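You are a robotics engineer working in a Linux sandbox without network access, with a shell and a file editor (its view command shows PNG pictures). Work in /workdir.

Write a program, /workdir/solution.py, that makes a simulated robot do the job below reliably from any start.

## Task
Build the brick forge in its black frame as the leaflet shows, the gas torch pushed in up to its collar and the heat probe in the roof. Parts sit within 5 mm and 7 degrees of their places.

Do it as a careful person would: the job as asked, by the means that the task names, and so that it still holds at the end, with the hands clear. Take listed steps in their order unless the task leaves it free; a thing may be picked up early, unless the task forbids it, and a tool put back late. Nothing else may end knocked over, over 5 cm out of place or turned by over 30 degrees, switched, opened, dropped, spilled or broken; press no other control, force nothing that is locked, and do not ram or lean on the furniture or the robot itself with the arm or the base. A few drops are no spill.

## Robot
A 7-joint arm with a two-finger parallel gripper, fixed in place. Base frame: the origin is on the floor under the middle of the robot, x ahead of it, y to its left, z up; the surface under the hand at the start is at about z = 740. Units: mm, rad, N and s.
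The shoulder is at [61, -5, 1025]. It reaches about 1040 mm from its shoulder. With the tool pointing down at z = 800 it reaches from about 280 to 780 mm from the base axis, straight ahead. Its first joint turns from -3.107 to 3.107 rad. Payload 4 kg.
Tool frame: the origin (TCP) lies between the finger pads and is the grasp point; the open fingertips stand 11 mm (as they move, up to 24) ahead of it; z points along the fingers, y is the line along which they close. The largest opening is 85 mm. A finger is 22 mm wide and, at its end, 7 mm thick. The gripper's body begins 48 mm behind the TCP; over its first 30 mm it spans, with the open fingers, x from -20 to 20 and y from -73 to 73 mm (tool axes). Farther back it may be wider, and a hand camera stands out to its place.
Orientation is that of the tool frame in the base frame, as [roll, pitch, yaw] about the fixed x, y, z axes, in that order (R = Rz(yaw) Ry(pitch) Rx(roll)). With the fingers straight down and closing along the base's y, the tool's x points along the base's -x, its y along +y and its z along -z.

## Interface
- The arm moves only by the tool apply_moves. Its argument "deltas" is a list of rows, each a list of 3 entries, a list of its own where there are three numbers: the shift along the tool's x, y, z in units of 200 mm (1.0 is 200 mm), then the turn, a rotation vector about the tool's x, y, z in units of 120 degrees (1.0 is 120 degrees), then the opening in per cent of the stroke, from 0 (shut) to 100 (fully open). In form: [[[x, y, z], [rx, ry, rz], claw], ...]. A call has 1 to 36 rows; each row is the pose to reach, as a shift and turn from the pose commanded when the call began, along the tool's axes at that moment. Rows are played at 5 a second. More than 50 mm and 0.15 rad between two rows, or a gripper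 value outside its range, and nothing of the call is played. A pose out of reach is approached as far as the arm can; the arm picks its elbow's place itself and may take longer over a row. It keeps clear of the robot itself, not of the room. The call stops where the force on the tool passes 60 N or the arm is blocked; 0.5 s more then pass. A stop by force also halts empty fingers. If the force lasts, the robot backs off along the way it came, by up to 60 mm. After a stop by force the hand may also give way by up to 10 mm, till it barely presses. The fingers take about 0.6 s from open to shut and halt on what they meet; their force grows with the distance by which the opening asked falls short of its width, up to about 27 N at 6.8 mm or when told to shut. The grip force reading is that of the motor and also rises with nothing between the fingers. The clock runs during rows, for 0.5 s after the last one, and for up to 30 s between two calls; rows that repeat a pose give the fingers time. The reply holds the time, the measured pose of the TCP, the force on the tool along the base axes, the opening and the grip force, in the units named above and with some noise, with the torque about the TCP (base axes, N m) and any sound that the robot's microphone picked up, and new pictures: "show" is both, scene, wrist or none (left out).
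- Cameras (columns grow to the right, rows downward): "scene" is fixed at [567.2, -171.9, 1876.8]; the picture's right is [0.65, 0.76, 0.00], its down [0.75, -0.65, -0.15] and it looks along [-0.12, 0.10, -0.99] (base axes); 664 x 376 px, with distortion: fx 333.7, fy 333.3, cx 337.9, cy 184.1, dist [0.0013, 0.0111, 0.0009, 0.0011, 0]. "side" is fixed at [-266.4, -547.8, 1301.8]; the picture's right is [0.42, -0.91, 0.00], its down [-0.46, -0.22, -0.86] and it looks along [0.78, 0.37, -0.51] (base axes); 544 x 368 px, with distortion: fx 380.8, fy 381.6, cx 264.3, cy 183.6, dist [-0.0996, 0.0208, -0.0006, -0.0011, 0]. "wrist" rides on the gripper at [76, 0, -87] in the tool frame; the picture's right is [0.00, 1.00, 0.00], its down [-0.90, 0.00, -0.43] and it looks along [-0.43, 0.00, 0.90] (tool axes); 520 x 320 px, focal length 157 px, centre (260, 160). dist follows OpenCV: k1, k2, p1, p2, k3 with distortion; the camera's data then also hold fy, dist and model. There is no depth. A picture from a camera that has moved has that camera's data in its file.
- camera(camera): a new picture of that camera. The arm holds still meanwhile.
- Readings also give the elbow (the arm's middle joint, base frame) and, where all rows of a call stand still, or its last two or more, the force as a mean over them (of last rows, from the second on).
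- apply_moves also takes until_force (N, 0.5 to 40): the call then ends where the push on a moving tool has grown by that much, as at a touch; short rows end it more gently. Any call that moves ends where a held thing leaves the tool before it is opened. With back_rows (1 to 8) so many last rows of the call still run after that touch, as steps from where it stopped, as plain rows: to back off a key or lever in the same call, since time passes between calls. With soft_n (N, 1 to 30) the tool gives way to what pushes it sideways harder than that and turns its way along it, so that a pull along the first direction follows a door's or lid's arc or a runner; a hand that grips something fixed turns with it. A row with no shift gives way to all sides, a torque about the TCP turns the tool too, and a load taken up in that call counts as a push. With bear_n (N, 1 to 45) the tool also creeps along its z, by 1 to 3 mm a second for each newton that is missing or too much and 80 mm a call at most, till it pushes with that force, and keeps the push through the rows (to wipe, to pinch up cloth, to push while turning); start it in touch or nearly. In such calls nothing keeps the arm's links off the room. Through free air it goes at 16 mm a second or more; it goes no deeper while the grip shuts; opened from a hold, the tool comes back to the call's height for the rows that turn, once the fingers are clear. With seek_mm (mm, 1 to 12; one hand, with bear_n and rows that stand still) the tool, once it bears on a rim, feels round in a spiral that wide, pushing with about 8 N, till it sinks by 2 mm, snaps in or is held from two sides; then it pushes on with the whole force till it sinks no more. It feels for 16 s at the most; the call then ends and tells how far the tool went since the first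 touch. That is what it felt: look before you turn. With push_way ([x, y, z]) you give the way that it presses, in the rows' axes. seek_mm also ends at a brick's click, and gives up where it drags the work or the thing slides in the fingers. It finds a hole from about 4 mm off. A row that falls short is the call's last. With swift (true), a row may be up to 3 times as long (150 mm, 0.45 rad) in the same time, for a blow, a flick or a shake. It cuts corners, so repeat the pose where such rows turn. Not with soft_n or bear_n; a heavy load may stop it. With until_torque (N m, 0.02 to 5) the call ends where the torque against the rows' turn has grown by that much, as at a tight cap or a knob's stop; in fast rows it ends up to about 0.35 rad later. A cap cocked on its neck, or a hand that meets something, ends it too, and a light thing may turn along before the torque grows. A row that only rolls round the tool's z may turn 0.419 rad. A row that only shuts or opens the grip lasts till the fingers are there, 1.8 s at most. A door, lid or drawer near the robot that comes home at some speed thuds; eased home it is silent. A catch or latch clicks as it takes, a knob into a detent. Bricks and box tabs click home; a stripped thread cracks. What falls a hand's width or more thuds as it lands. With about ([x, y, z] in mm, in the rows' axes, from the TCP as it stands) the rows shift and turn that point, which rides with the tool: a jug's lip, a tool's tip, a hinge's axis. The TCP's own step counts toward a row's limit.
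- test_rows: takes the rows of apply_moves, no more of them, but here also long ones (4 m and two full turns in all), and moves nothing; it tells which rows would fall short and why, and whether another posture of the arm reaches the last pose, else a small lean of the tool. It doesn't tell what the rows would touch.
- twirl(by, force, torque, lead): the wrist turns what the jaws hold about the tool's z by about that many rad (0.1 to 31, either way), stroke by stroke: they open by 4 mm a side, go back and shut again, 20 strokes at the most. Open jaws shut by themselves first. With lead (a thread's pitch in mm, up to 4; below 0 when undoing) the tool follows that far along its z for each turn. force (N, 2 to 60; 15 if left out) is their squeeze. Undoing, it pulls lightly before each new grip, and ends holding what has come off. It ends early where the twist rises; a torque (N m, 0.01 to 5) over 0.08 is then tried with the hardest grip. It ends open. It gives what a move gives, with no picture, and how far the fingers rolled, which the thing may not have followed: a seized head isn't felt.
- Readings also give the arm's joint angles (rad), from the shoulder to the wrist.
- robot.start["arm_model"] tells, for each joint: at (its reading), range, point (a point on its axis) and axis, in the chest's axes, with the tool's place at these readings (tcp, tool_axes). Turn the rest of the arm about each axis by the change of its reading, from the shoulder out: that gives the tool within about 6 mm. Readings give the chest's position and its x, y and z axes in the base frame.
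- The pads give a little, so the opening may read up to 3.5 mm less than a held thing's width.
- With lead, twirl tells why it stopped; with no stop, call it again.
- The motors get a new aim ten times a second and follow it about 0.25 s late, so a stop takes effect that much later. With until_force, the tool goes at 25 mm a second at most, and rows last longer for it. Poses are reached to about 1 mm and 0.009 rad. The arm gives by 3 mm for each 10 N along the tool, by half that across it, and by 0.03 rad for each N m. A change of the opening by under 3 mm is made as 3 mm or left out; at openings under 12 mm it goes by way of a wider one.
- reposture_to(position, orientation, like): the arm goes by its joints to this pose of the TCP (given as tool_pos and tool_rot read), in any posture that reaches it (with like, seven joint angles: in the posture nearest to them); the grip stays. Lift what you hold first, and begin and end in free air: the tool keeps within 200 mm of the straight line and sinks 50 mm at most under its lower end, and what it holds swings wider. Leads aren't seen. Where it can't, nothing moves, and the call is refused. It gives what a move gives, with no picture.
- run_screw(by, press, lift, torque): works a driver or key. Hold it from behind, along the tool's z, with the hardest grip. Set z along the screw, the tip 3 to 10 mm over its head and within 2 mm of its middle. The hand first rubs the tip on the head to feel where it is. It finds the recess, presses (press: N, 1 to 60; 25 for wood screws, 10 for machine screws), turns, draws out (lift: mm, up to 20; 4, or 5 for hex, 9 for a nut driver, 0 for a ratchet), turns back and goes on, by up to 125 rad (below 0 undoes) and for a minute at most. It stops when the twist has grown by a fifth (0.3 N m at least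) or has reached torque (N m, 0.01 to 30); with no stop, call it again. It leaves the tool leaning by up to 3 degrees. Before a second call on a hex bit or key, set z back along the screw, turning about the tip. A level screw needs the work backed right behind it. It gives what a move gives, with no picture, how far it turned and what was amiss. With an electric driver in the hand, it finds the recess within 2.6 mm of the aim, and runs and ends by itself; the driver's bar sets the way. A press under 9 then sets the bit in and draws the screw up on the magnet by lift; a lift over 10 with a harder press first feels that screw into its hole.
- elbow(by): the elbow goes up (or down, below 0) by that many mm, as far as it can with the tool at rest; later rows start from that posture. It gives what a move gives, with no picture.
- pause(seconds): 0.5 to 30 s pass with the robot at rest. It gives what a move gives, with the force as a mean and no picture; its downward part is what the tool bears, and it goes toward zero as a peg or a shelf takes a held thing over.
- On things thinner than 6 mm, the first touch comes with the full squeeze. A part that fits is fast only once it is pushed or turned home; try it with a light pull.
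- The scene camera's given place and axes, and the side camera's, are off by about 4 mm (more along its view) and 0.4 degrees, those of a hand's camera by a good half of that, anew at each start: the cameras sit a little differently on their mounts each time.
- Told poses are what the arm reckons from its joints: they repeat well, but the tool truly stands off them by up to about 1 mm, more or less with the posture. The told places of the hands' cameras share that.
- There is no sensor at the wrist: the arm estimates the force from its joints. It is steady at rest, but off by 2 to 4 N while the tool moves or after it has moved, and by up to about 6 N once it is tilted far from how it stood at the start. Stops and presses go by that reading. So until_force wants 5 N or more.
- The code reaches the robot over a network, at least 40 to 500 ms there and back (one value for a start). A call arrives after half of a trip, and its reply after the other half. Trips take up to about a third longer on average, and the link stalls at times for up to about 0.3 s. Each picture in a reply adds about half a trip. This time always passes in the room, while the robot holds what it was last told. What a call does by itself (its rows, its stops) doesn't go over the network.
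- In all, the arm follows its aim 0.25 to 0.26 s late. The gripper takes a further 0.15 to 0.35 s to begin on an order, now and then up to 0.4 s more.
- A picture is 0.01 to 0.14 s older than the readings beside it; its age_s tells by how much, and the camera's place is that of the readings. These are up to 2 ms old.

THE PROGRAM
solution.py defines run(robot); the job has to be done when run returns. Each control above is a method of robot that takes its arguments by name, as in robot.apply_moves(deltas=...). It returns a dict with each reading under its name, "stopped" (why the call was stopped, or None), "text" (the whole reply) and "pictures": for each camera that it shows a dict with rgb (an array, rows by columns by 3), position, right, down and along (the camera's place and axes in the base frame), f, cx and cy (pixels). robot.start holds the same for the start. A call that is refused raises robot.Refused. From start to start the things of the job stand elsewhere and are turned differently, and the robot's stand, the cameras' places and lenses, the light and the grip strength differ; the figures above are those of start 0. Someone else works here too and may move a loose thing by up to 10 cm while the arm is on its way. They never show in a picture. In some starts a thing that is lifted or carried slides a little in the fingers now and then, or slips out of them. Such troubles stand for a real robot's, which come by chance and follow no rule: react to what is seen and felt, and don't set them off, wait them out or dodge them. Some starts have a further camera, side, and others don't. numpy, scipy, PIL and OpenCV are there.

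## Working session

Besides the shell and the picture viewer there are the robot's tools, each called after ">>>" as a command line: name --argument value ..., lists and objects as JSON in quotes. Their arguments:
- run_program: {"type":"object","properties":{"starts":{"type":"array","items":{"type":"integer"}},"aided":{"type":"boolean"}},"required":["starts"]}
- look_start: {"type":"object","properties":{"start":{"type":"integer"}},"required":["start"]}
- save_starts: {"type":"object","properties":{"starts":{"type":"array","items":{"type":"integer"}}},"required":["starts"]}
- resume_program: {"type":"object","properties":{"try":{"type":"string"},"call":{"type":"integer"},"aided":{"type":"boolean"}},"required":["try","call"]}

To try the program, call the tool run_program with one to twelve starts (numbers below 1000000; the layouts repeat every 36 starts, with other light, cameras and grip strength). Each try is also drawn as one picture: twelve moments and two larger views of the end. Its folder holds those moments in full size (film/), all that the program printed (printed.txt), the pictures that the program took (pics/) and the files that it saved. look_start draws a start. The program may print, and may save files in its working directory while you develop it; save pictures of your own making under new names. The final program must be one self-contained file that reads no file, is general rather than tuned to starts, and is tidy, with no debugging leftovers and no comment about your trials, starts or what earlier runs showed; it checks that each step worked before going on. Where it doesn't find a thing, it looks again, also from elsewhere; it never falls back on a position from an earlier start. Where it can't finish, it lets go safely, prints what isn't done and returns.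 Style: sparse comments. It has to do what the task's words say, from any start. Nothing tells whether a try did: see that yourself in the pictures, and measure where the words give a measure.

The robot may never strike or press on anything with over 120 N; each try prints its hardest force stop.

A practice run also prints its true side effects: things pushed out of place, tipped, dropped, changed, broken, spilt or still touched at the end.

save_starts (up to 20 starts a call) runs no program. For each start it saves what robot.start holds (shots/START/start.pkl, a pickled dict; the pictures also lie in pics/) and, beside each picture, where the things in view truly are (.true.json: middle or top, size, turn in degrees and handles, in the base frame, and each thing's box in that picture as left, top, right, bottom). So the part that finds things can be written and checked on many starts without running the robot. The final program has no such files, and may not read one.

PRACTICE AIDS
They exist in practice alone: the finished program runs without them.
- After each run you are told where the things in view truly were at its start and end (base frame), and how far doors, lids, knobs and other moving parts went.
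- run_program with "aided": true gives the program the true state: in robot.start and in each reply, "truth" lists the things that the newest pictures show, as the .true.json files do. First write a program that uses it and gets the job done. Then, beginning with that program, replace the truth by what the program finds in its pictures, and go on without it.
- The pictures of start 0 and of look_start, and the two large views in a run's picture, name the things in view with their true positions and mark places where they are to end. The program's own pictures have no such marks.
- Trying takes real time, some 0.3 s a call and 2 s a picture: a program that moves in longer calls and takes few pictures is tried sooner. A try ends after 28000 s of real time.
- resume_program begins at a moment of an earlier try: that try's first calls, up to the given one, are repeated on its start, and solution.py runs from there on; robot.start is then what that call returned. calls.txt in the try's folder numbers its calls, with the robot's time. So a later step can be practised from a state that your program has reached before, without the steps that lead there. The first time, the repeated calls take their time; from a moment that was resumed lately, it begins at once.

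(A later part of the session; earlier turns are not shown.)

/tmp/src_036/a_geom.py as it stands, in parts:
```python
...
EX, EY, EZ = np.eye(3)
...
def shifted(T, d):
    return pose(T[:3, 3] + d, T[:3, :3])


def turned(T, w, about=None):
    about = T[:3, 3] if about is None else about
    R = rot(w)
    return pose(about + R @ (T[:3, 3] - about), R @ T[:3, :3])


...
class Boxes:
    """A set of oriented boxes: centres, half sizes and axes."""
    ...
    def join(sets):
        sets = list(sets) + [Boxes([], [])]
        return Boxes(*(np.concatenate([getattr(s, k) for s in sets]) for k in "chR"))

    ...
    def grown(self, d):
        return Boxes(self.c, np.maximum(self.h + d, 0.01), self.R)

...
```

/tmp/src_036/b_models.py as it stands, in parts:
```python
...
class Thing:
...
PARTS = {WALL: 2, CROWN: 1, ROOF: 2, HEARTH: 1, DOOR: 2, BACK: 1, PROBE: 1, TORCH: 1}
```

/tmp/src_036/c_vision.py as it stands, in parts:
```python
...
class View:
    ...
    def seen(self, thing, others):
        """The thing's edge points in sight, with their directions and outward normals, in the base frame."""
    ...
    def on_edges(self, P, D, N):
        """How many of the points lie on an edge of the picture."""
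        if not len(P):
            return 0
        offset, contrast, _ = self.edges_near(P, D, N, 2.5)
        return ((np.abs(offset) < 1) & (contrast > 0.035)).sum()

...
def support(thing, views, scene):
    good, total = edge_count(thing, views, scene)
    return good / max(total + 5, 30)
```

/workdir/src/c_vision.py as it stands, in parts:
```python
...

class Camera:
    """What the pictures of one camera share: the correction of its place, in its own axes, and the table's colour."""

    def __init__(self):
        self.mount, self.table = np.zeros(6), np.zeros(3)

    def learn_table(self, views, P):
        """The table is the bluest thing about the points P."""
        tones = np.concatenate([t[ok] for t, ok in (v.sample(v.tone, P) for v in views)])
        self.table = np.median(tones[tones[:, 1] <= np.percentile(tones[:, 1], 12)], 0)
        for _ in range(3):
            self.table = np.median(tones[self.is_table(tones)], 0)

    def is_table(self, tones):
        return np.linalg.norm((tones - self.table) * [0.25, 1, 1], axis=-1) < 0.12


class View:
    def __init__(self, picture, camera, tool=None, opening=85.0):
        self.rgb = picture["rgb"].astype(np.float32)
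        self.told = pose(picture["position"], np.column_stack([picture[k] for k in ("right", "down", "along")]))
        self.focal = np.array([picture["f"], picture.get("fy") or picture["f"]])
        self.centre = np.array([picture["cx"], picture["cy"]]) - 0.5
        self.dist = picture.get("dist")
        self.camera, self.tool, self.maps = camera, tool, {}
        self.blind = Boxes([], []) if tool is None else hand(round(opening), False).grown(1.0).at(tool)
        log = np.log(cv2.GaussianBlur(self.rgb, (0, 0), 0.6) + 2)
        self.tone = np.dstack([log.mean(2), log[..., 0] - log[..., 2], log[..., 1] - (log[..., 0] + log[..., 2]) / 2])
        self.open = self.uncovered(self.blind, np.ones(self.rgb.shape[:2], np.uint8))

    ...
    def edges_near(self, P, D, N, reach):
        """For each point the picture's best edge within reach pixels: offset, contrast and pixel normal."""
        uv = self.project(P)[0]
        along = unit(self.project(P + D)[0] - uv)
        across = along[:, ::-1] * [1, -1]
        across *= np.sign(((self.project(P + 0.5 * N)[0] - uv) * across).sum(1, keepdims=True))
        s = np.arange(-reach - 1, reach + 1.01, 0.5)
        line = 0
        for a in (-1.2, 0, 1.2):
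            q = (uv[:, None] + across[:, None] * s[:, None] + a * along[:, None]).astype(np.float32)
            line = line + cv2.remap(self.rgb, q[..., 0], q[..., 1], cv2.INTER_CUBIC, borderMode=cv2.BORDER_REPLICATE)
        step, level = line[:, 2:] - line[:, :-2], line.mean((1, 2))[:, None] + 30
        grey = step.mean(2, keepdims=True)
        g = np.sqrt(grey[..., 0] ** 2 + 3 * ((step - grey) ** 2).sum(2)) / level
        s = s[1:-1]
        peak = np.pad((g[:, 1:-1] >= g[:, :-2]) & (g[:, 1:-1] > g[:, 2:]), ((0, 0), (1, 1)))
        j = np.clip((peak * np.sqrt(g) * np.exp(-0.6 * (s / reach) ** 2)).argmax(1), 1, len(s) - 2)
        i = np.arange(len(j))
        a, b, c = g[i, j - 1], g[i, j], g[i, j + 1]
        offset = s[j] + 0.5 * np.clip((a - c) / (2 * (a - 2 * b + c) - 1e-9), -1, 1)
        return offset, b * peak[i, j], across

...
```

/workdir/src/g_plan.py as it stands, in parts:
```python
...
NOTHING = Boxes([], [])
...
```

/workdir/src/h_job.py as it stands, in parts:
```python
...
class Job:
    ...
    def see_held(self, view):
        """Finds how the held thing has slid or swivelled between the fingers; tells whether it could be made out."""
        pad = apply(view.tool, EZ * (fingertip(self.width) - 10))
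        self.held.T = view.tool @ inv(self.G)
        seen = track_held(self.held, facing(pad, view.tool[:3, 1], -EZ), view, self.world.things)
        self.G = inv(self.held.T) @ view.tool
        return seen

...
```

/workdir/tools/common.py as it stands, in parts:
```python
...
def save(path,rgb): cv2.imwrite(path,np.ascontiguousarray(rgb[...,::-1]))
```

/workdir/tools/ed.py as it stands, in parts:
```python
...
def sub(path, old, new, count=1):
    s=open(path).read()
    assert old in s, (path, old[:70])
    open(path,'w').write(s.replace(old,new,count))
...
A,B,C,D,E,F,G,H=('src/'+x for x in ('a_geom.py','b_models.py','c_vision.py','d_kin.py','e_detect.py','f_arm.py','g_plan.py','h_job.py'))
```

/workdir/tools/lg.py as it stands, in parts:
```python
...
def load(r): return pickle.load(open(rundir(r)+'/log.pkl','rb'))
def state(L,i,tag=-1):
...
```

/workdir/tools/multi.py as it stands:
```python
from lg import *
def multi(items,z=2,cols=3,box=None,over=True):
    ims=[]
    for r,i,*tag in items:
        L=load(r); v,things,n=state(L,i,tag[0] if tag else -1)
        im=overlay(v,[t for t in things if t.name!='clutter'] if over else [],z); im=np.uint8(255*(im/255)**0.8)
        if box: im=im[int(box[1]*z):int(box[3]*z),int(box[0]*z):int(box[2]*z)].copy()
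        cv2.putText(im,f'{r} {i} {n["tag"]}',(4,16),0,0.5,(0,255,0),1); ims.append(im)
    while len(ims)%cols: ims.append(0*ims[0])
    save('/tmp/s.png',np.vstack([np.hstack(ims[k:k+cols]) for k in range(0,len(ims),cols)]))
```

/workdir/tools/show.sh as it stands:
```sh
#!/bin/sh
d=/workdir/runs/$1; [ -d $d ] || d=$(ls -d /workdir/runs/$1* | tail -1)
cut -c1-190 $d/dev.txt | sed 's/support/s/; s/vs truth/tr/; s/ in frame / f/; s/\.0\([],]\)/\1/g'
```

```bash
cd /workdir/tools; cat > gr1.py <<'E'
from lg import *
rng=np.random.default_rng(0)
for d in sorted(glob.glob('/workdir/runs/03[4567]_*')):
    L=load(d); p=L[6]; rgb=p['rgb'].astype(np.float32)
    line=rgb[:-2]+rgb[1:-1]+rgb[2:]; step=line[:,1:]-line[:,:-1]; grey=step.mean(2,keepdims=True)
    g=np.sqrt(grey[...,0]**2+3*((step-grey)**2).sum(2)); level=line.mean(2)[:,1:]+30
    out=[]
    for lo,hi in ((0,170),(170,260),(260,400),(400,900)):
        m=(level>lo)&(level<hi); out.append(f'{np.median(g[m]):5.1f} ({np.median(g[m]/level[m]):.3f})' if m.sum()>500 else '      -      ')
    # same pixels of the hand in two pictures
    a,b=[L[k]['rgb'][285:315,200:320].astype(float) for k in (1,2)]
    hp=lambda x:x-cv2.GaussianBlur(x,(0,0),2)
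    print(d[-12:],*out,f'all {np.median(g):.1f} level {np.median(level):.0f} corr {np.corrcoef(hp(a).ravel(),hp(b).ravel())[0,1]:.2f}')
E
python3 - < gr1.py
```

```text
/034_start39   5.6 (0.034)   5.8 (0.029)   5.7 (0.017)   6.5 (0.012) all 5.8 level 307 corr 0.68
/034_start59   7.7 (0.048)   8.6 (0.042)   8.2 (0.026)   9.4 (0.019) all 8.4 level 284 corr 0.09
/034_start62   4.6 (0.028)   5.3 (0.027)   5.1 (0.016)   6.0 (0.012) all 5.2 level 291 corr 0.80
/034_start63   5.4 (0.035)   6.1 (0.027)   5.7 (0.020)   6.3 (0.012) all 5.8 level 249 corr 0.67
/034_start64       -         3.8 (0.018)   3.9 (0.012)   5.4 (0.011) all 3.9 level 301 corr 0.98
/034_start65   4.7 (0.029)   5.3 (0.026)   5.0 (0.016)   5.8 (0.013) all 5.2 level 277 corr 0.40
/034_start66   5.0 (0.031)   6.0 (0.029)   5.5 (0.018)   6.5 (0.013) all 5.7 level 270 corr 0.08
/034_start68   4.0 (0.026)   5.2 (0.025)   4.6 (0.015)   5.6 (0.012) all 4.7 level 259 corr 0.23
/034_start69   3.9 (0.024)   4.9 (0.024)   4.4 (0.014)   5.2 (0.011) all 4.6 level 258 corr 0.63
/034_start71   6.3 (0.038)   6.6 (0.033)   6.5 (0.021)   7.2 (0.015) all 6.6 level 276 corr 0.87
035_start107   6.0 (0.037)   7.1 (0.034)   6.5 (0.021)   7.1 (0.015) all 6.6 level 263 corr 0.07
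/035_start71   6.3 (0.038)   6.6 (0.033)   6.5 (0.021)   7.2 (0.015) all 6.6 level 275 corr 0.87
/035_start82   6.1 (0.040)   7.4 (0.035)   6.4 (0.021)   7.8 (0.018) all 6.6 level 277 corr 0.05
/035_start84   6.2 (0.038)   7.2 (0.035)   6.5 (0.022)   8.2 (0.016) all 6.7 level 266 corr 0.87
/035_start86   3.2 (0.023)   3.7 (0.016)   3.9 (0.013)   3.3 (0.007) all 3.7 level 232 corr 0.87
/035_start87       -         7.1 (0.033)   7.4 (0.021)   8.0 (0.016) all 7.4 level 329 corr 0.42
/035_start88   6.8 (0.041)   7.4 (0.037)   7.4 (0.023)   8.2 (0.017) all 7.5 level 297 corr 0.31
/035_start93   7.2 (0.045)   8.2 (0.039)   7.6 (0.026)   8.2 (0.018) all 7.7 level 258 corr 0.37
/035_start94  21.0 (0.129)   4.4 (0.022)   4.7 (0.015)   5.5 (0.011) all 4.7 level 292 corr 0.59
/035_start96   5.2 (0.032)   5.5 (0.027)   5.2 (0.018)   6.5 (0.014) all 5.4 level 257 corr 0.97
036_start110   3.3 (0.020)   3.8 (0.019)   3.8 (0.012)   5.1 (0.011) all 3.9 level 266 corr 0.96
036_start113   4.0 (0.024)   4.4 (0.022)   4.4 (0.013)   5.5 (0.012) all 4.6 level 303 corr 0.76
036_start116   3.6 (0.023)   4.4 (0.021)   4.0 (0.014)   4.1 (0.009) all 3.9 level 249 corr 0.68
036_start119   7.9 (0.048)   7.9 (0.039)   7.8 (0.024)   8.8 (0.018) all 7.9 level 298 corr 0.07
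036_start122   6.0 (0.036)   5.6 (0.028)   5.7 (0.017)   6.6 (0.012) all 5.8 level 326 corr 0.13
036_start125   5.1 (0.031)   5.7 (0.029)   5.5 (0.018)   6.3 (0.013) all 5.6 level 278 corr 0.87
036_start128   3.1 (0.019)   4.2 (0.021)   3.8 (0.013)   3.9 (0.007) all 3.8 level 252 corr 0.90
036_start131   3.2 (0.019)   3.6 (0.017)   3.7 (0.011)   4.7 (0.010) all 3.8 level 294 corr 0.33
036_start134   5.7 (0.034)   6.3 (0.031)   5.8 (0.020)   7.3 (0.014) all 6.1 level 263 corr 0.88
/036_start94   5.6 (0.033)   4.4 (0.022)   4.6 (0.015)   5.4 (0.011) all 4.7 level 281 corr 0.57
037_start131   2.8 (0.017)   3.9 (0.019)   3.6 (0.011)   4.7 (0.010) all 3.7 level 276 corr 0.34
037_start137   4.6 (0.027)   4.4 (0.022)   4.4 (0.014)   5.5 (0.011) all 4.6 level 297 corr 0.21
037_start140   9.4 (0.057)   8.0 (0.040)   8.0 (0.024)   9.2 (0.019) all 8.2 level 301 corr 0.06
037_start143   3.8 (0.023)   4.1 (0.022)   3.9 (0.013)   4.7 (0.010) all 4.1 level 273 corr 0.25
037_start146   3.6 (0.022)   4.1 (0.021)   3.9 (0.013)   5.5 (0.012) all 3.9 level 254 corr 0.20
037_start149   3.2 (0.019)   3.8 (0.018)   3.9 (0.011)   4.4 (0.009) all 3.9 level 319 corr 0.68
037_start152   7.0 (0.043)   7.9 (0.040)   7.8 (0.025)   8.2 (0.016) all 7.8 level 279 corr 0.05
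037_start155   7.8 (0.056)   7.9 (0.036)   8.2 (0.028)   8.5 (0.017) all 8.0 level 223 corr 0.11
037_start158   5.1 (0.031)   5.6 (0.028)   5.3 (0.017)   6.3 (0.012) all 5.6 level 293 corr 0.17
037_start161   8.2 (0.049)   7.1 (0.035)   7.0 (0.022)   7.9 (0.016) all 7.2 level 292 corr 0.85
```

```bash
cd /workdir; cp -r src /tmp/src_037; cat src/f_arm.py; cat tools/ed.py; cat tools/lib.py | head -30; sed -n 1,255p src/e_detect.py
```

```text
# ---------------------------------------------------------------- moving

class Arm:
    def __init__(self, robot):
        self.robot, self.state = robot, robot.start
        self.kin = Kinematics(robot.start)
        self.aim, self.rests = self.T, 0
        self.jaws = 85.0
        self.camera = Camera()
        self.lens = inv(self.T) @ View(robot.start["pictures"]["wrist"], self.camera).told

    @property
    def T(self):
        return pose(self.state["tool_pos"], Rotation.from_euler("xyz", self.state["tool_rot"]).as_matrix())

    @property
    def opening(self):
        return float(np.clip(self.state["opening"], 0, 85))

    @property
    def in_posture(self):
        q = self.kin.joints(self.T)
        return q is not None and np.abs(q - self.state["joint angles"]).max() < 0.6

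    def play(self, poses, jaws=None, **options):
        """Plays the poses as rows; tells whether the arm got to the last one."""
        self.jaws = self.jaws if jaws is None else float(np.clip(jaws, 0, 85))
        for i in range(0, len(poses), 36):
            steps = [inv(self.aim) @ T for T in poses[i:i + 36]]
            rows = [[(D[:3, 3] / 200).tolist(), (rotvec(D[:3, :3]) / np.radians(120)).tolist(), self.jaws / 0.85]
                    for D in steps]
            self.state = self.robot.apply_moves(deltas=rows, **options)
            self.aim = poses[i:i + 36][-1]
            far, angle = apart(self.aim, self.T)
            if self.state["stopped"] or far > 10 or angle > 0.06:
                self.aim, self.rests = self.T, 0
                return False
        return True

    def reckon(self):
        """A stop leaves the commanded pose unknown; the readings in free air since then tell it on average."""
        self.rests = min(self.rests + 1, 10)
        turn, shift = rotvec(self.T[:3, :3] @ self.aim[:3, :3].T), (self.T - self.aim)[:3, 3]
        self.aim = shifted(turned(self.aim, turn / self.rests), shift / self.rests)

    def cruise(self, poses, jaws=None):
        """Plays a long way in stretches, and raises the elbow again wherever it has swung out to the side."""
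        for stretch in np.array_split(poses, -(-len(poses) // 12)):
            if not self.play(list(stretch), jaws):
                return False
            self.reckon()
            q, elbow = self.kin.joints(self.T), self.state["elbow"] - self.kin.shoulder
            if q is not None and abs(elbow @ heading(q[0] + np.pi / 2)) > 70:
                self.state = self.robot.elbow(by=max(0, self.kin.upper * np.cos(q[1]) - elbow[2]) + 15)
        return True

    def follow(self, poses, jaws=None, **options):
        return self.play(through(self.aim, poses), jaws, **options)

    def grip(self, jaws):
        self.play([self.aim], jaws)

    def aimed(self, eye, z, x):
        """The tool's pose with the axes z and x that puts the camera at eye."""
        T = facing(eye, z, x)
        return shifted(T, -T[:3, :3] @ self.lens[:3, 3])

    def look(self):
        """A picture is a little older than its readings, so the arm comes to rest first."""
        self.state = self.robot.pause(seconds=0.5)
        return View(self.robot.camera(camera="wrist")["pictures"]["wrist"], self.camera, self.T, self.opening)

    def reposture(self, T):
        angles = Rotation.from_matrix(T[:3, :3]).as_euler("xyz")
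        self.state = self.robot.reposture_to(position=T[:3, 3].tolist(), orientation=angles.tolist(),
                                             like=self.kin.joints(T).tolist())
        self.aim, self.rests = self.T, 0
import re,os
os.chdir('/workdir')
def sub(path, old, new, count=1):
    s=open(path).read()
    assert old in s, (path, old[:70])
    open(path,'w').write(s.replace(old,new,count))
def method(path,name,new):
    s=open(path).read()
    m=re.search(r'    def %s\(self.*?(?=\n    def |\n    @|\n    # ---|\n\n\S|\Z)'%name,s,re.S)
    assert m,name
    open(path,'w').write(s[:m.start()]+new.strip('\n')+'\n'+s[m.end():])
def function(path,name,new):
    s=open(path).read()
    m=re.search(r'^def %s\(.*?(?=\n\n\S|\Z)'%name,s,re.S|re.M)
    assert m,name
    open(path,'w').write(s[:m.start()]+new.strip('\n')+'\n'+s[m.end():])
A,B,C,D,E,F,G,H=('src/'+x for x in ('a_geom.py','b_models.py','c_vision.py','d_kin.py','e_detect.py','f_arm.py','g_plan.py','h_job.py'))
import sys,glob; sys.path.insert(0,'/workdir/tools')
from common import *
for _f in sorted(glob.glob('/workdir/src/[a-y]_*.py')): exec(compile(open(_f).read(),_f,'exec'))


# ---------------------------------------------------------------- finding things

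CELL = 3.0
CUBE = np.array(list(itertools.product((-1, 0, 1), repeat=3)))


def grid(T, half):
    x, y = np.meshgrid(*(np.arange(-int(h / CELL), int(h / CELL) + 1) * CELL for h in half), indexing="ij")
    return apply(T, np.dstack([x, y, 0 * x]))


def face_points(half):
    """Points spread over the faces of a box, their normals, and the share of its surface that each stands for."""
    rows = []
    for k, sign in itertools.product(range(3), (-1, 1)):
        counts = [1 if j == k else 3 + int(h / 30) for j, h in enumerate(half)]
        for p in itertools.product(*((2 * np.arange(n) + 1.0) / n - 1 for n in counts)):
            normal = np.eye(3)[k] * sign
            rows.append([*(p + normal) * half, *normal, 1 / half[k] / np.prod(counts)])
    rows = np.array(rows)
    return rows[:, :3], rows[:, 3:6], rows[:, 6] / rows[:, 6].sum()


def find_table(views):
    """The table top's pose, x away from the robot, and its half sizes."""
    P = grid(flat(300, 0, 0), (900, 1200))[::2, ::2]
    votes = sum(ok * (v - 0.3) for v, ok in (view.sample(view.like("table"), P) for view in views))
    mask = cv2.morphologyEx(np.uint8(votes > 0.2), cv2.MORPH_OPEN, np.ones((3, 3)))
    count, labels, stats, _ = cv2.connectedComponentsWithStats(mask)
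    if count < 2:
        raise Trouble("no table in sight")
    area = stats[1:, cv2.CC_STAT_AREA]
    top = P[np.isin(labels, 1 + np.nonzero(area > 0.1 * area.max())[0])]
    centre, size, angle = cv2.minAreaRect(np.float32(top[:, :2]))
    yaw = np.radians(angle) + (size[0] > size[1]) * np.pi / 2
    return flat(*centre, yaw + np.pi * (np.dot(heading(yaw)[:2], centre) < 0)), np.sort(size) / 2


class Finder:
    """Finds things on a patch of the table in several views, leaving out what known things explain."""

    def __init__(self, views, T, half, known):
        self.views, self.T, self.half, self.P = views, T, half, grid(T, half)
        self.known, self.masks, self.pixels = [], [v.open for v in views], {}
        self.taken = np.pad(np.zeros(np.array(self.P.shape[:2]) - 8, bool), 4, constant_values=True)
        for thing in known:
            self.add(thing)

    def add(self, thing):
        self.known.append(thing)
        for k, view in enumerate(self.views):
            rest = view.uncovered(thing.boxes.grown(1.5), self.masks[k])
            if thing.shape.colour:
                unlike = cv2.dilate(view.like(thing.shape.colour), np.ones((2, 2))) < 0.15
                rest |= self.masks[k] & unlike
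            self.masks[k] = rest
        near = np.linalg.norm(self.P[..., :2] - thing.at[:2], axis=2) < 260
        self.taken[near] |= thing.boxes.distance(self.P[near] + 3 * EZ) == 0
        return thing

    def layer(self, k, image, z):
        if (k, z) not in self.pixels:
            uv, within = self.views[k].project(self.P + z * EZ)
            self.pixels[k, z] = np.float32(np.where(within[..., None], uv, -9))
        uv = self.pixels[k, z]
        return cv2.remap(image, uv, None, cv2.INTER_LINEAR), cv2.remap(self.masks[k], uv, None, cv2.INTER_NEAREST) > 0

    def columns(self, colour, top, levels=(), lit=True):
        """From 0 to 1, where the views agree on the colour at the top height and at all lower levels."""
        total = weight = 0
        for k, view in enumerate(self.views):
            value, counts = self.layer(k, view.like(colour, lit), top)
            for z in levels:
                lower, ok = self.layer(k, np.maximum(view.like(colour), 0.6 - view.like("table")), z)
                value = np.where(ok, np.minimum(value, lower), value)
            w = counts * (1.6 - value)
            total, weight = total + w * value, weight + w
        return np.float32(total / (weight + 0.1))

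    def match(self, image, boxes, turns=(0, np.pi), count=1, rim=0.8):
        """The best places for the boxes' footprint on the image, as (score, pose)."""
        reach = np.linalg.norm(boxes.corners()[..., :2], axis=2).max() + 9
        K = grid(np.eye(4), (reach, reach))
        d = boxes.grown(-1.5).distance(K + 2 * EZ).reshape(K.shape[:2])
        inside, ring = np.clip(1 - d / 3, 0, 1), (d > 3) & (d < 10)
        kernel = np.float32(inside / inside.sum() - rim * ring / ring.sum())
        best, angle = np.full(image.shape, -1, np.float32), np.zeros(image.shape)
        for yaw in np.arange(*turns, min(0.13, 5.5 / reach)):
            M = cv2.getRotationMatrix2D((len(K) // 2,) * 2, np.degrees(yaw), 1)
            score = cv2.filter2D(image, -1, cv2.warpAffine(kernel, M, kernel.shape), borderType=cv2.BORDER_CONSTANT)
            angle[score > best] = yaw
            best = np.maximum(best, score)
        found = []
        for _ in range(count):
            i = np.unravel_index(best.argmax(), best.shape)
            found.append((best[i], pose(self.P[i], self.T[:3, :3] @ rot(EZ * angle[i]))))
            best[np.linalg.norm(self.P - self.P[i], axis=2) < 0.6 * reach] = -1
        return found

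    def settle(self, thing, tie=STANDING, reaches=(3, 2, 1.5)):
        fit([thing], [tie], self.views, self.known, reaches)
        return support(thing, self.views, self.known)

    def fixture(self, shape, footprint, top, levels=(), turns=(0, np.pi), colour=None):
        image = self.columns(colour or shape.colour, top, levels, lit=False) * ~self.taken
        score, T = self.match(image, footprint, turns)[0]
        if score < 0.15:
            return None
        thing = Thing(shape, T)
        self.settle(thing, spread((4, 4, 0.02), (1e-4, 1e-4, 0.05)))
        return self.add(thing)

    def candidates(self, shape, rest, count):
        height = 2 * rest[2, 3]
        image = self.columns(shape.colour, height - 1, (2, height / 2)) * ~self.taken
        found = [(score, Thing(shape, T @ rest)) for score, T in self.match(image, shape.boxes.at(rest), count=count)]
        found = [(score, self.settle(thing), thing) for score, thing in found if score > 0.3]
        return [(score + 0.5 * edges, edges, thing) for score, edges, thing in found]

    def missing(self, shape):
        return PARTS[shape] - sum(t.shape is shape for t in self.known)

    def bricks(self, shape, attitudes=3, sure=0.0):
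        """The missing bricks that rest on the table, upright or, with more attitudes, on any face."""
        options, found = [], []
        for rest in shape.rests[:attitudes]:
            if sum(score > 1.0 for score, _, _ in options) < self.missing(shape):
                options += self.candidates(shape, rest, self.missing(shape) + 1)
        for score, edges, thing in sorted(options, key=lambda o: -o[0]):
            if score > 0.78 and edges > sure and self.missing(shape) and self.room_for(thing):
                found.append(self.add(thing))
        return found

    def anywhere(self, shape):
        if not shape.is_round:
            return self.tumbled(shape) or self.bricks(shape)
        return self.turned_part(shape)

    def evidence(self, colour):
        """For each view and pixel: how well a side fits there, how well a top does, and how far known things are."""
        solid, images = Boxes.join(t.boxes for t in self.known), []
        for view, mask in zip(self.views, self.masks):
            like, lit = view.like(colour), view.like(colour, True)
            side, top = np.where(mask, [1.6 * like, 0.7 * lit + 1.1 * like], [like, 0.5 * lit + 0.6 * like]) - 1
            images.append(np.dstack([side, top, view.depths(solid)]))
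        return images

    def weigh(self, images, P):
        """For each view the evidence for a side and a top at the points, and the way to the camera."""
        for view, image in zip(self.views, images):
            values, ok = view.sample(image, P)
            ray = view.T[:3, 3] - P
            far = np.linalg.norm(ray, axis=-1)
            ok &= far < values[..., 2] + 1
            yield values[..., 0] * ok, values[..., 1] * ok, ray / far[..., None]

    def tumbled(self, shape):
        """A brick in any attitude: random steps fit its faces to its colour, from where the views agree on that."""
        images, rng, half = self.evidence(shape.colour), np.random.default_rng(0), shape.boxes.h[0]
        lattice = self.P[::3, ::3, None] + np.arange(5, 190, 3 * CELL)[:, None] * EZ
        votes = sum(np.maximum(side, top) for side, top, _ in self.weigh(images, lattice))
        agreed, centres = ndimage.gaussian_filter(votes, 1.2), []
        for _ in range(3):
            peak = lattice.reshape(-1, 3)[agreed.argmax()]
            agreed[np.linalg.norm(lattice - peak, axis=-1) < 60] = -np.inf
            centres += [peak] * 16
        Q, N, area = face_points(half)
        c, R = np.array(centres), Rotation.from_quat(rng.normal(size=(len(centres), 4))).as_matrix()
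        for size in np.geomspace(1, 0.05, 40):
            d = rng.normal(size=(16, len(c), 6)) * size * (np.arange(16) > 0)[:, None, None]
            turns = Rotation.from_rotvec((d[..., 3:] * 0.006 * (half + 25)).reshape(-1, 3)).as_matrix()
            c, R = c + 13 * d[..., :3], R @ turns.reshape(16, -1, 3, 3)
            P, normals = c[..., None, :] + Q @ R.swapaxes(2, 3), N @ R.swapaxes(2, 3)
            up = np.clip((normals[..., 2] - 0.5) / 0.3, 0, 1)
            scores = sum((side + up * (top - side)) * np.maximum((normals * ray).sum(-1), 0)
                         for side, top, ray in self.weigh(images, P))
            scores = (scores - np.maximum(TABLE - P[..., 2], 0)) @ area
            chains = np.argsort(-scores.max(0))[:int(10 + 50 * size)]
            c, R = (x[scores.argmax(0)[chains], chains] for x in (c, R))
        return self.best_of([Thing(shape, pose(*start)) for start in zip(c, R)])

    def best_of(self, things):
        """Fits each of the guesses to the edges, and gives the best if it is good enough."""
        tries = [(self.settle(t, FREE, (4, 3, 2, 1.5, 1.5)) + 0.3 * agreement(t, self.views, self.known), t)
                 for t in things]
        score, thing = max((t for t in tries if self.room_for(t[1])), key=lambda t: t[0], default=(0, None))
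        return [self.add(thing)] if score > 0.92 else []

    def room_for(self, thing):
        """Whether the thing can lie there: over the table, in nothing else, and not in mid-air."""
        gap = thing.boxes.gap(Boxes.join(t.boxes for t in self.known))
        over = (np.abs(apply(inv(self.T), thing.at)[:2]) < self.half).all()
        return over and gap > -5 and (gap < 5 or thing.boxes.corners()[..., 2].min() < TABLE + 60)

    def marks(self, shape, centres, ways):
        """How well the colours along a turned shape match the views, for each of its centres and ways."""
        total = 0
        for colour, xs, side, weight in shape.marks:
            P = centres[:, None] + ways[:, None] * np.array(xs)[:, None]
            if side:
                beside = side * unit(np.cross(EZ, ways))[:, None]
                P = np.concatenate([P + beside, P - beside], 1)
            seen = [v.sample(v.like(colour), P, mask) for v, mask in zip(self.views, self.masks)]
            value, count = sum((v * ok).sum(1) for v, ok in seen), sum(ok.sum(1) for _, ok in seen)
            total = total + weight * (value + 0.2 * len(xs)) / (count + 0.5 * len(xs))
        return total

    def turned_part(self, shape):
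        """The torch or the probe, in any attitude: first its bright end, then the way it points."""
        colour, xs = shape.marks[0][:2]
        disc = Boxes([0, 0, 0], [11, 11, 9])
        inner = cv2.erode(np.ones(self.taken.shape, np.uint8), np.ones((21, 21)), borderValue=0)
        ends = [(score, T[:3, 3] + z * EZ) for z in (13, 20, 28, 36, 45, 56, 70, 85, 108, 140, 162)
                for score, T in self.match(self.columns(colour, z, lit=False) * inner, disc, (0, 0.1), 4, 1.6)]
        ways = np.array([heading(a) * np.cos(b) + EZ * np.sin(b) for a in np.arange(0, 6.28, 0.07)
                         for b in (*np.arange(-0.6, 0.61, 0.1), -1.0, -1.5)])
        x, r = shape.profile.T
        tries = []
        for _, p in sorted(ends, key=lambda e: -e[0])[:16]:
            centres = p - ways * np.mean(xs)
            above = (centres[:, 2:] + ways[:, 2:] * x - np.sqrt(1 - ways[:, 2:] ** 2) * r).min(1) > TABLE - 7
            if above.any():
                scores = self.marks(shape, centres[above], ways[above])
                way = ways[above][scores.argmax()]
                T = facing(p - way * np.mean(xs), np.cross(way, np.cross(EZ, way)), way)
                tries.append((scores.max(), Thing(shape, T)))
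        tries = [(score + edges, thing) for score, guess in sorted(tries, key=lambda t: -t[0])[:3] if score > 0.45
                 for edges, thing in self.attitudes(guess) if edges > 0.45]
        score, thing = max(tries, key=lambda t: t[0], default=(0, None))
        return [self.add(thing)] if score > 1.15 else []

    def attitudes(self, thing):
        """The turned thing fitted freely, and as it rests on the table, which is likelier where nothing props it."""
        yield self.settle(thing, spread(5.0, 0.1)), thing
        twin = Thing(thing.shape, flat(*thing.at[:2], azimuth(thing.T[:3, 0])) @ thing.shape.rests[0])
        edges = self.settle(twin, spread((5, 5, 0.02), (1e-4, 1e-4, 0.1)), (4, 3, 2, 1.5))
        yield edges + 0.1 * (twin.boxes.gap(Boxes.join(t.boxes for t in self.known)) > 2), twin

    def cradle(self, torch):
        """The torch's stand; a torch that lies level and high beside the frame hides it."""
        if torch and abs(torch.at[2] - TABLE - CRADLED) < 7 and abs(torch.T[2, 0]) < 0.1:
            thing = Thing(CRADLE, flat(*apply(torch.T, 2 * EX)[:2], azimuth(torch.T[:3, 0]) + np.pi / 2))
            if self.room_for(thing):
                return self.add(thing)
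        return self.fixture(CRADLE, CRADLE.boxes, 8)

    def leftovers(self):
        """Whatever else lies on the table, as rough boxes."""
        total = weight = 0
        for k, view in enumerate(self.views):
            for z in (2, 13):
                value, ok = self.layer(k, view.like("table"), z)
                total, weight = total + value * ok, weight + ok
```

```bash
cd /workdir/tools; python3 - <<'E'
from ed import *
sub(C,'''class Camera:
''','''def strength(step):
    """The size of colour steps; one in hue counts more than one in brightness."""
    grey = step.mean(-1, keepdims=True)
    return np.sqrt(grey[..., 0] ** 2 + 3 * ((step - grey) ** 2).sum(-1))


def grain(rgb):
    """The strength of the steps that a picture's noise makes, over three rows."""
    return np.median(strength(np.diff(rgb[:-2] + rgb[1:-1] + rgb[2:], axis=1)))


class Camera:
''')
sub(C,'''        self.camera, self.tool, self.maps = camera, tool, {}
''','''        self.camera, self.tool, self.maps, self.grain = camera, tool, {}, grain(self.rgb)
''')
sub(C,'''        step, level = line[:, 2:] - line[:, :-2], line.mean((1, 2))[:, None] + 30
        grey = step.mean(2, keepdims=True)
        g = np.sqrt(grey[..., 0] ** 2 + 3 * ((step - grey) ** 2).sum(2)) / level
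''','''        g = np.sqrt(np.maximum(strength(line[:, 2:] - line[:, :-2]) ** 2 - (KN[0] * self.grain) ** 2, 0))
        g /= line.mean((1, 2))[:, None] + 30
''')
sub(C,'''class Camera:
''','''KN = [1.5]
class Camera:
''')
E
cat > gr2.py <<'E'
from lg import *
rng=np.random.default_rng(0); rows=[]
KS=(0,1.0,1.4,1.8)
for d in sorted(glob.glob('/workdir/runs/03[67]_*')):
    if '037_start155' in d or '036_start131' in d: continue
    L=load(d)
    for i,p in enumerate(L):
        tags=[n['tag'] for n in p['notes']]
        if 'held' not in tags or i%2: continue
        v,things,n=state(L,i,'held'); t=things[n['held']]
        c=[x for x in p['truth'] if t.name in x['name']]
        if min([np.linalg.norm(t.at-x['centre']) for x in c],default=99)>3: continue
        others=Boxes.join(o.boxes for o in things if o is not t).grown(-0.3)
        A=v.seen(t,others); B=v.seen(Thing(t.shape,turned(shifted(t.T,-25*EZ+rng.normal(size=3)*4),rng.normal(size=3)*0.1)),NOTHING)
        row=[list(PARTS).index(t.shape),v.grain]
        for k in KS:
            KN[0]=k; row+=[v.on_edges(*A)/(len(A[0])+3),v.on_edges(*B)/(len(B[0])+3)]
        rows.append(row)
R=np.array(rows); np.save('/tmp/gr2.npy',R)
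for k,s in enumerate(PARTS):
    for name,m in (('clean',R[:,1]<5),('noisy',R[:,1]>6.5)):
        X=R[(R[:,0]==k)&m]
        if len(X): print(s.name[:10].ljust(10),name,len(X),*[f'| k{kk}: {np.percentile(X[:,2+2*j],5):.2f} {np.median(X[:,2+2*j]):.2f} / {np.median(X[:,3+2*j]):.2f} {np.percentile(X[:,3+2*j],95):.2f}' for j,kk in enumerate(KS)])
E
time python3 - < gr2.py
```

```text
wall brick clean 46 | k0: 0.84 0.92 / 0.12 0.24 | k1.0: 0.84 0.92 / 0.11 0.23 | k1.4: 0.84 0.92 / 0.10 0.20 | k1.8: 0.84 0.92 / 0.10 0.19
wall brick noisy 16 | k0: 0.83 0.92 / 0.24 0.40 | k1.0: 0.83 0.91 / 0.16 0.27 | k1.4: 0.82 0.91 / 0.11 0.23 | k1.8: 0.82 0.91 / 0.09 0.21
drilled ro clean 22 | k0: 0.87 0.95 / 0.16 0.25 | k1.0: 0.87 0.95 / 0.14 0.24 | k1.4: 0.86 0.95 / 0.13 0.24 | k1.8: 0.85 0.95 / 0.12 0.23
drilled ro noisy 8 | k0: 0.90 0.96 / 0.28 0.34 | k1.0: 0.89 0.95 / 0.19 0.31 | k1.4: 0.89 0.95 / 0.14 0.29 | k1.8: 0.88 0.94 / 0.12 0.27
roof brick clean 43 | k0: 0.79 0.90 / 0.12 0.26 | k1.0: 0.78 0.89 / 0.11 0.24 | k1.4: 0.77 0.89 / 0.10 0.24 | k1.8: 0.76 0.89 / 0.10 0.23
roof brick noisy 16 | k0: 0.79 0.89 / 0.26 0.38 | k1.0: 0.79 0.88 / 0.19 0.31 | k1.4: 0.79 0.88 / 0.17 0.27 | k1.8: 0.79 0.88 / 0.13 0.24
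hearth sla clean 18 | k0: 0.87 0.91 / 0.08 0.15 | k1.0: 0.86 0.91 / 0.06 0.14 | k1.4: 0.86 0.91 / 0.05 0.14 | k1.8: 0.86 0.91 / 0.04 0.14
hearth sla noisy 8 | k0: 0.83 0.89 / 0.31 0.46 | k1.0: 0.82 0.88 / 0.13 0.26 | k1.4: 0.80 0.88 / 0.09 0.21 | k1.8: 0.79 0.88 / 0.06 0.17
door brick clean 51 | k0: 0.80 0.91 / 0.14 0.34 | k1.0: 0.80 0.91 / 0.14 0.33 | k1.4: 0.80 0.91 / 0.11 0.32 | k1.8: 0.80 0.90 / 0.11 0.31
door brick noisy 16 | k0: 0.77 0.92 / 0.33 0.46 | k1.0: 0.77 0.91 / 0.21 0.30 | k1.4: 0.77 0.90 / 0.13 0.22 | k1.8: 0.77 0.89 / 0.11 0.21
back brick clean 23 | k0: 0.78 0.88 / 0.09 0.20 | k1.0: 0.77 0.88 / 0.07 0.17 | k1.4: 0.77 0.88 / 0.07 0.17 | k1.8: 0.77 0.88 / 0.04 0.15
back brick noisy 8 | k0: 0.72 0.85 / 0.24 0.47 | k1.0: 0.72 0.83 / 0.15 0.27 | k1.4: 0.72 0.83 / 0.09 0.18 | k1.8: 0.70 0.82 / 0.06 0.11
heat probe clean 27 | k0: 0.79 0.94 / 0.22 0.42 | k1.0: 0.79 0.93 / 0.21 0.41 | k1.4: 0.79 0.93 / 0.20 0.39 | k1.8: 0.79 0.93 / 0.18 0.38
heat probe noisy 12 | k0: 0.82 0.93 / 0.27 0.45 | k1.0: 0.82 0.92 / 0.23 0.28 | k1.4: 0.82 0.92 / 0.18 0.27 | k1.8: 0.78 0.91 / 0.17 0.25
gas torch  clean 31 | k0: 0.77 0.86 / 0.13 0.21 | k1.0: 0.75 0.86 / 0.11 0.17 | k1.4: 0.74 0.86 / 0.10 0.16 | k1.8: 0.73 0.85 / 0.09 0.16
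gas torch  noisy 9 | k0: 0.32 0.89 / 0.51 0.53 | k1.0: 0.32 0.88 / 0.22 0.31 | k1.4: 0.32 0.88 / 0.11 0.24 | k1.8: 0.31 0.87 / 0.08 0.19
real	0m14.760s
user	0m14.683s
sys	0m0.232s
```

```bash
cd /workdir/tools; cat > hd2.py <<'E'
from lg import *
shapes=sys.argv[1].split(','); runs=[d for a in sys.argv[2:] for d in sorted(glob.glob(f'/workdir/runs/{a}*'))]
for d in runs:
    L=load(d); out=[]; G=None
    for i,p in enumerate(L):
        tags=[n['tag'] for n in p['notes']]
        if 'held' not in tags: G=None; continue
        v,things,n=state(L,i,'pre-held'); t=things[n['held']]
        if not any(s in t.name for s in shapes): continue
        G=n['G'] if G is None else G
        c=np.array([x['centre'] for x in p['truth'] if t.name in x['name']]).reshape(-1,3)
        err=lambda at: np.linalg.norm(at-c,axis=1).min(initial=99)
        old=err(state(L,i,'held')[1][n['held']].at)
        j=Job.__new__(Job); j.held,j.G,j.width=t,G,n['width']; j.world=type('W',(),dict(things=things))
        seen=j.see_held(v); G=j.G
        out.append(f"{i}:{old:.1f}>{err(t.at):.1f}({support(t,[v],things)*100:.0f}{'' if seen else '!'})")
    print(d[-12:],f'g{v.grain:.0f}',*out,flush=True)
E
(python3 - torch 037 035 < hd2.py > /tmp/a.txt &  python3 - torch 034 036_start11 036_start12 036_start134 < hd2.py > /tmp/b.txt; wait); cat /tmp/a.txt /tmp/b.txt
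```

```text
037_start131 g3 99:1.2>0.9(86) 100:1.1>1.0(86) 101:1.0>1.0(87) 103:0.6>0.7(83) 104:0.5>0.6(83) 105:0.8>1.0(88) 106:1.5>1.5(85)
037_start137 g4 50:0.7>0.7(85) 51:0.8>0.8(89) 52:0.9>0.9(84) 54:1.0>1.0(82) 55:0.9>0.9(83) 56:0.6>0.6(80) 57:2.4>2.3(81)
037_start140 g8 51:0.8>0.8(73) 52:1.4>1.4(85) 53:0.9>1.0(75) 54:3.1>3.1(85)
037_start143 g4 51:0.3>0.3(87) 52:1.4>1.4(90) 53:1.5>1.4(80) 54:2.0>2.0(90)
037_start146 g4 60:1.3>1.3(84) 61:1.0>1.0(84) 62:1.7>1.8(87) 64:1.2>1.2(85) 65:1.4>1.4(90) 66:1.5>1.5(91) 67:1.1>1.1(90)
037_start149 g3 60:0.1>0.6(74) 61:0.3>0.4(82) 62:1.2>1.2(83) 64:1.3>1.4(78) 65:1.3>1.3(78) 66:0.9>0.9(78) 67:0.8>0.8(76)
037_start152 g7 51:0.3>1.2(83) 52:0.5>1.6(89) 53:2.0>2.6(92) 54:2.1>2.7(0!)
037_start155 g8 51:8.0>0.6(74) 52:22.6>1.0(79) 53:25.7>0.8(72) 54:27.0>1.5(77) 55:45.8>0.5(72) 56:47.7>0.9(75) 57:53.9>1.3(72) 58:56.3>1.1(82)
037_start158 g5 9:1.8>1.9(80) 10:2.8>2.8(78) 11:1.6>1.7(90) 55:1.2>1.2(74) 56:0.7>0.7(84) 57:0.2>0.2(79) 58:1.5>1.5(85)
037_start161 g7 54:1.2>1.2(83) 55:1.1>1.1(83) 56:1.1>0.8(87) 58:0.5>0.5(81) 59:0.8>0.6(84) 60:0.7>0.7(84) 61:1.0>0.9(86)
035_start107 g6 53:0.6>0.5(86) 54:0.5>0.5(91) 55:1.0>0.9(86) 56:1.2>1.2(89)
/035_start71 g6 62:2.1>2.1(86) 63:2.2>2.2(89) 64:1.4>1.4(84) 65:1.4>1.4(92)
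/035_start82 g6 51:1.2>1.2(85) 52:0.9>0.9(87) 53:1.1>0.8(86) 54:1.7>1.4(84)
/035_start84 g6 64:0.5>0.6(80) 65:0.4>0.3(88) 66:0.6>0.6(82) 67:1.4>1.4(79)
/035_start86 g3 9:1.3>1.3(77) 10:1.8>1.7(81) 11:1.3>2.1(80) 65:1.1>1.0(79) 66:1.3>1.6(83) 67:1.0>1.1(83) 68:1.2>1.1(88)
/035_start87 g7 9:0.7>0.7(86) 10:0.4>0.3(92) 11:0.6>0.6(94) 105:1.1>1.0(77) 106:0.3>0.4(79) 107:1.0>0.9(84) 108:0.7>1.1(84)
/035_start88 g7 60:1.5>1.3(73) 61:0.6>0.8(82) 62:1.6>1.6(84) 64:1.1>1.1(72) 65:1.1>1.0(78) 66:1.3>1.3(74) 67:1.4>1.4(71)
/035_start93 g7 51:2.4>1.8(76) 52:2.2>2.0(81) 53:1.6>1.6(81) 54:2.2>2.2(83)
/035_start94 g4
/035_start96 g5 9:1.1>1.1(84) 10:1.4>1.4(86) 11:1.6>1.6(91) 111:1.8>1.7(80) 112:1.0>1.1(86) 113:1.7>1.5(83) 114:1.7>1.7(88)
/034_start39 g5 63:0.4>1.5(81) 64:1.7>1.6(76) 65:1.2>1.2(75) 75:0.9>0.9(78) 85:0.8>0.7(76) 86:0.7>0.7(83) 87:1.4>1.4(82) 88:1.4>1.4(83)
/034_start59 g8 50:1.9>1.9(82) 51:1.8>1.8(86) 52:1.6>1.6(87) 54:2.0>2.0(72) 55:2.1>2.1(80) 56:2.0>2.0(82) 57:2.0>2.0(85)
/034_start62 g5 51:1.1>1.2(79) 52:0.5>0.5(86) 53:1.1>1.1(81) 54:1.3>1.5(80)
/034_start63 g5 55:0.6>1.0(86) 56:1.2>1.4(79) 57:0.7>0.6(89) 59:1.6>1.6(83) 60:1.8>1.7(92) 70:0.4>0.4(74) 71:0.7>0.7(80) 72:0.4>0.4(79) 73:1.8>1.6(89)
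/034_start64 g3 61:1.5>1.5(83) 62:1.4>1.4(87) 63:1.2>1.2(80) 64:2.8>2.5(82) 65:1.6>2.1(86) 66:1.2>1.7(84)
/034_start65 g5 108:0.7>0.7(84) 109:0.5>0.5(87) 110:0.8>0.8(86) 112:0.7>0.7(81) 113:0.5>0.5(81) 114:0.8>1.1(81) 115:1.5>1.4(84)
/034_start66 g5 51:0.8>0.7(66) 52:0.9>0.9(79) 53:1.7>1.7(78) 54:1.9>1.9(83)
/034_start68 g4 51:0.7>0.7(85) 52:1.0>1.0(85) 53:1.2>1.2(87) 54:2.0>1.9(88)
/034_start69 g4 73:1.8>1.5(77) 74:1.0>1.0(85) 75:0.7>0.7(87) 77:1.1>1.1(84) 78:0.9>1.7(92) 79:1.6>2.7(89) 80:1.5>3.5(17!)
/034_start71 g6 90:2.0>2.0(85) 91:2.3>2.3(86) 92:1.2>1.2(86) 93:1.5>1.5(87)
036_start110 g3 74:1.2>1.2(86) 75:1.6>1.3(86) 76:1.1>1.0(83) 78:1.4>1.4(76) 79:1.2>1.2(79) 80:1.2>1.2(74) 81:1.8>1.8(81)
036_start113 g4 53:0.9>0.9(88) 54:0.7>0.6(86) 55:0.7>0.7(89) 57:1.1>1.1(79) 58:0.1>0.1(84) 59:0.9>0.9(82) 60:0.8>0.8(85)
036_start116 g3 89:0.3>0.3(81) 90:0.7>0.7(91) 91:1.0>1.0(95) 92:0.7>0.7(0!)
036_start119 g7 51:0.4>0.4(77) 52:1.2>1.2(88) 53:1.1>1.1(85) 54:1.0>1.0(90)
036_start122 g5 9:2.1>2.1(84) 10:1.5>1.6(76) 11:1.1>1.2(88) 55:0.5>0.6(81) 56:1.2>1.3(87) 57:1.5>1.4(78) 58:1.9>1.9(86)
036_start125 g5 52:0.4>0.3(77) 53:0.4>0.5(82) 54:0.6>1.1(87) 56:1.2>2.1(69) 57:0.8>0.9(85) 58:1.8>0.5(77) 59:0.8>0.8(76) 60:0.7>0.7(77) 61:1.2>0.8(81)
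036_start128 g3 73:0.6>0.6(74) 74:1.6>1.6(83) 75:1.4>1.4(84) 76:2.3>2.3(88)
036_start134 g5 70:1.7>1.7(81) 71:1.4>1.4(83) 72:0.9>0.9(81) 73:2.0>2.0(83)
```

```bash
cd /workdir/tools; python3 - <<'E'
from multi import *
multi([('037_start152',53,'held'),('037_start152',54,'held'),('036_start116',92,'held'),('034_start69',80,'held')],1.5,2)
E
./show.sh 037_start152 | grep -A3 "#53 held"; ./show.sh 036_start116 | grep -A4 "#91 held"
```

```text
  #53 held gas torch shift [0.8,0,-0.9] turn [-0,-22,1] s 0.92 tr [-0.4,0.1,-2] tilt 12 f[0.5,-159.8,80]
  #53 forge [-0.03,0.06,0.02] -1.5
  #54 held gas torch shift [0,-0,0] turn [0,0,-0] s 0.00 tr [-0.3,0.5,-2] tilt 12 f[0.8,-121.5,57.9]
  #54 ERROR gas torch mean [0.2,-0.2,-0.1] max [0.3,0.2,0.1] tr [-0.3,0.5,-2] tilt 12
  #91 held gas torch shift [0.2,0.3,-0.5] turn [-0,-5,1] s 0.95 tr [-0,-0.1,-1] tilt 12 f[0.4,-159.4,80.9]
  #91 forge [0.07,-0.15,-0.04] -0.3
  #92 held gas torch shift [0,0,0] turn [-0,0,0] s 0.00 tr [0.3,0,-0.6] tilt 12 f[0.6,-121.1,58.3]
  #92 ERROR gas torch mean [-0.2,0.1,0.3] max [0.5,0.1,0.6] tr [0.3,0,-0.6] tilt 12
  #93 ERROR gas torch mean [-0.3,0.2,0.1] max [0.9,0.2,0.4] tr [0.2,0.1,0.1] tilt 16
```

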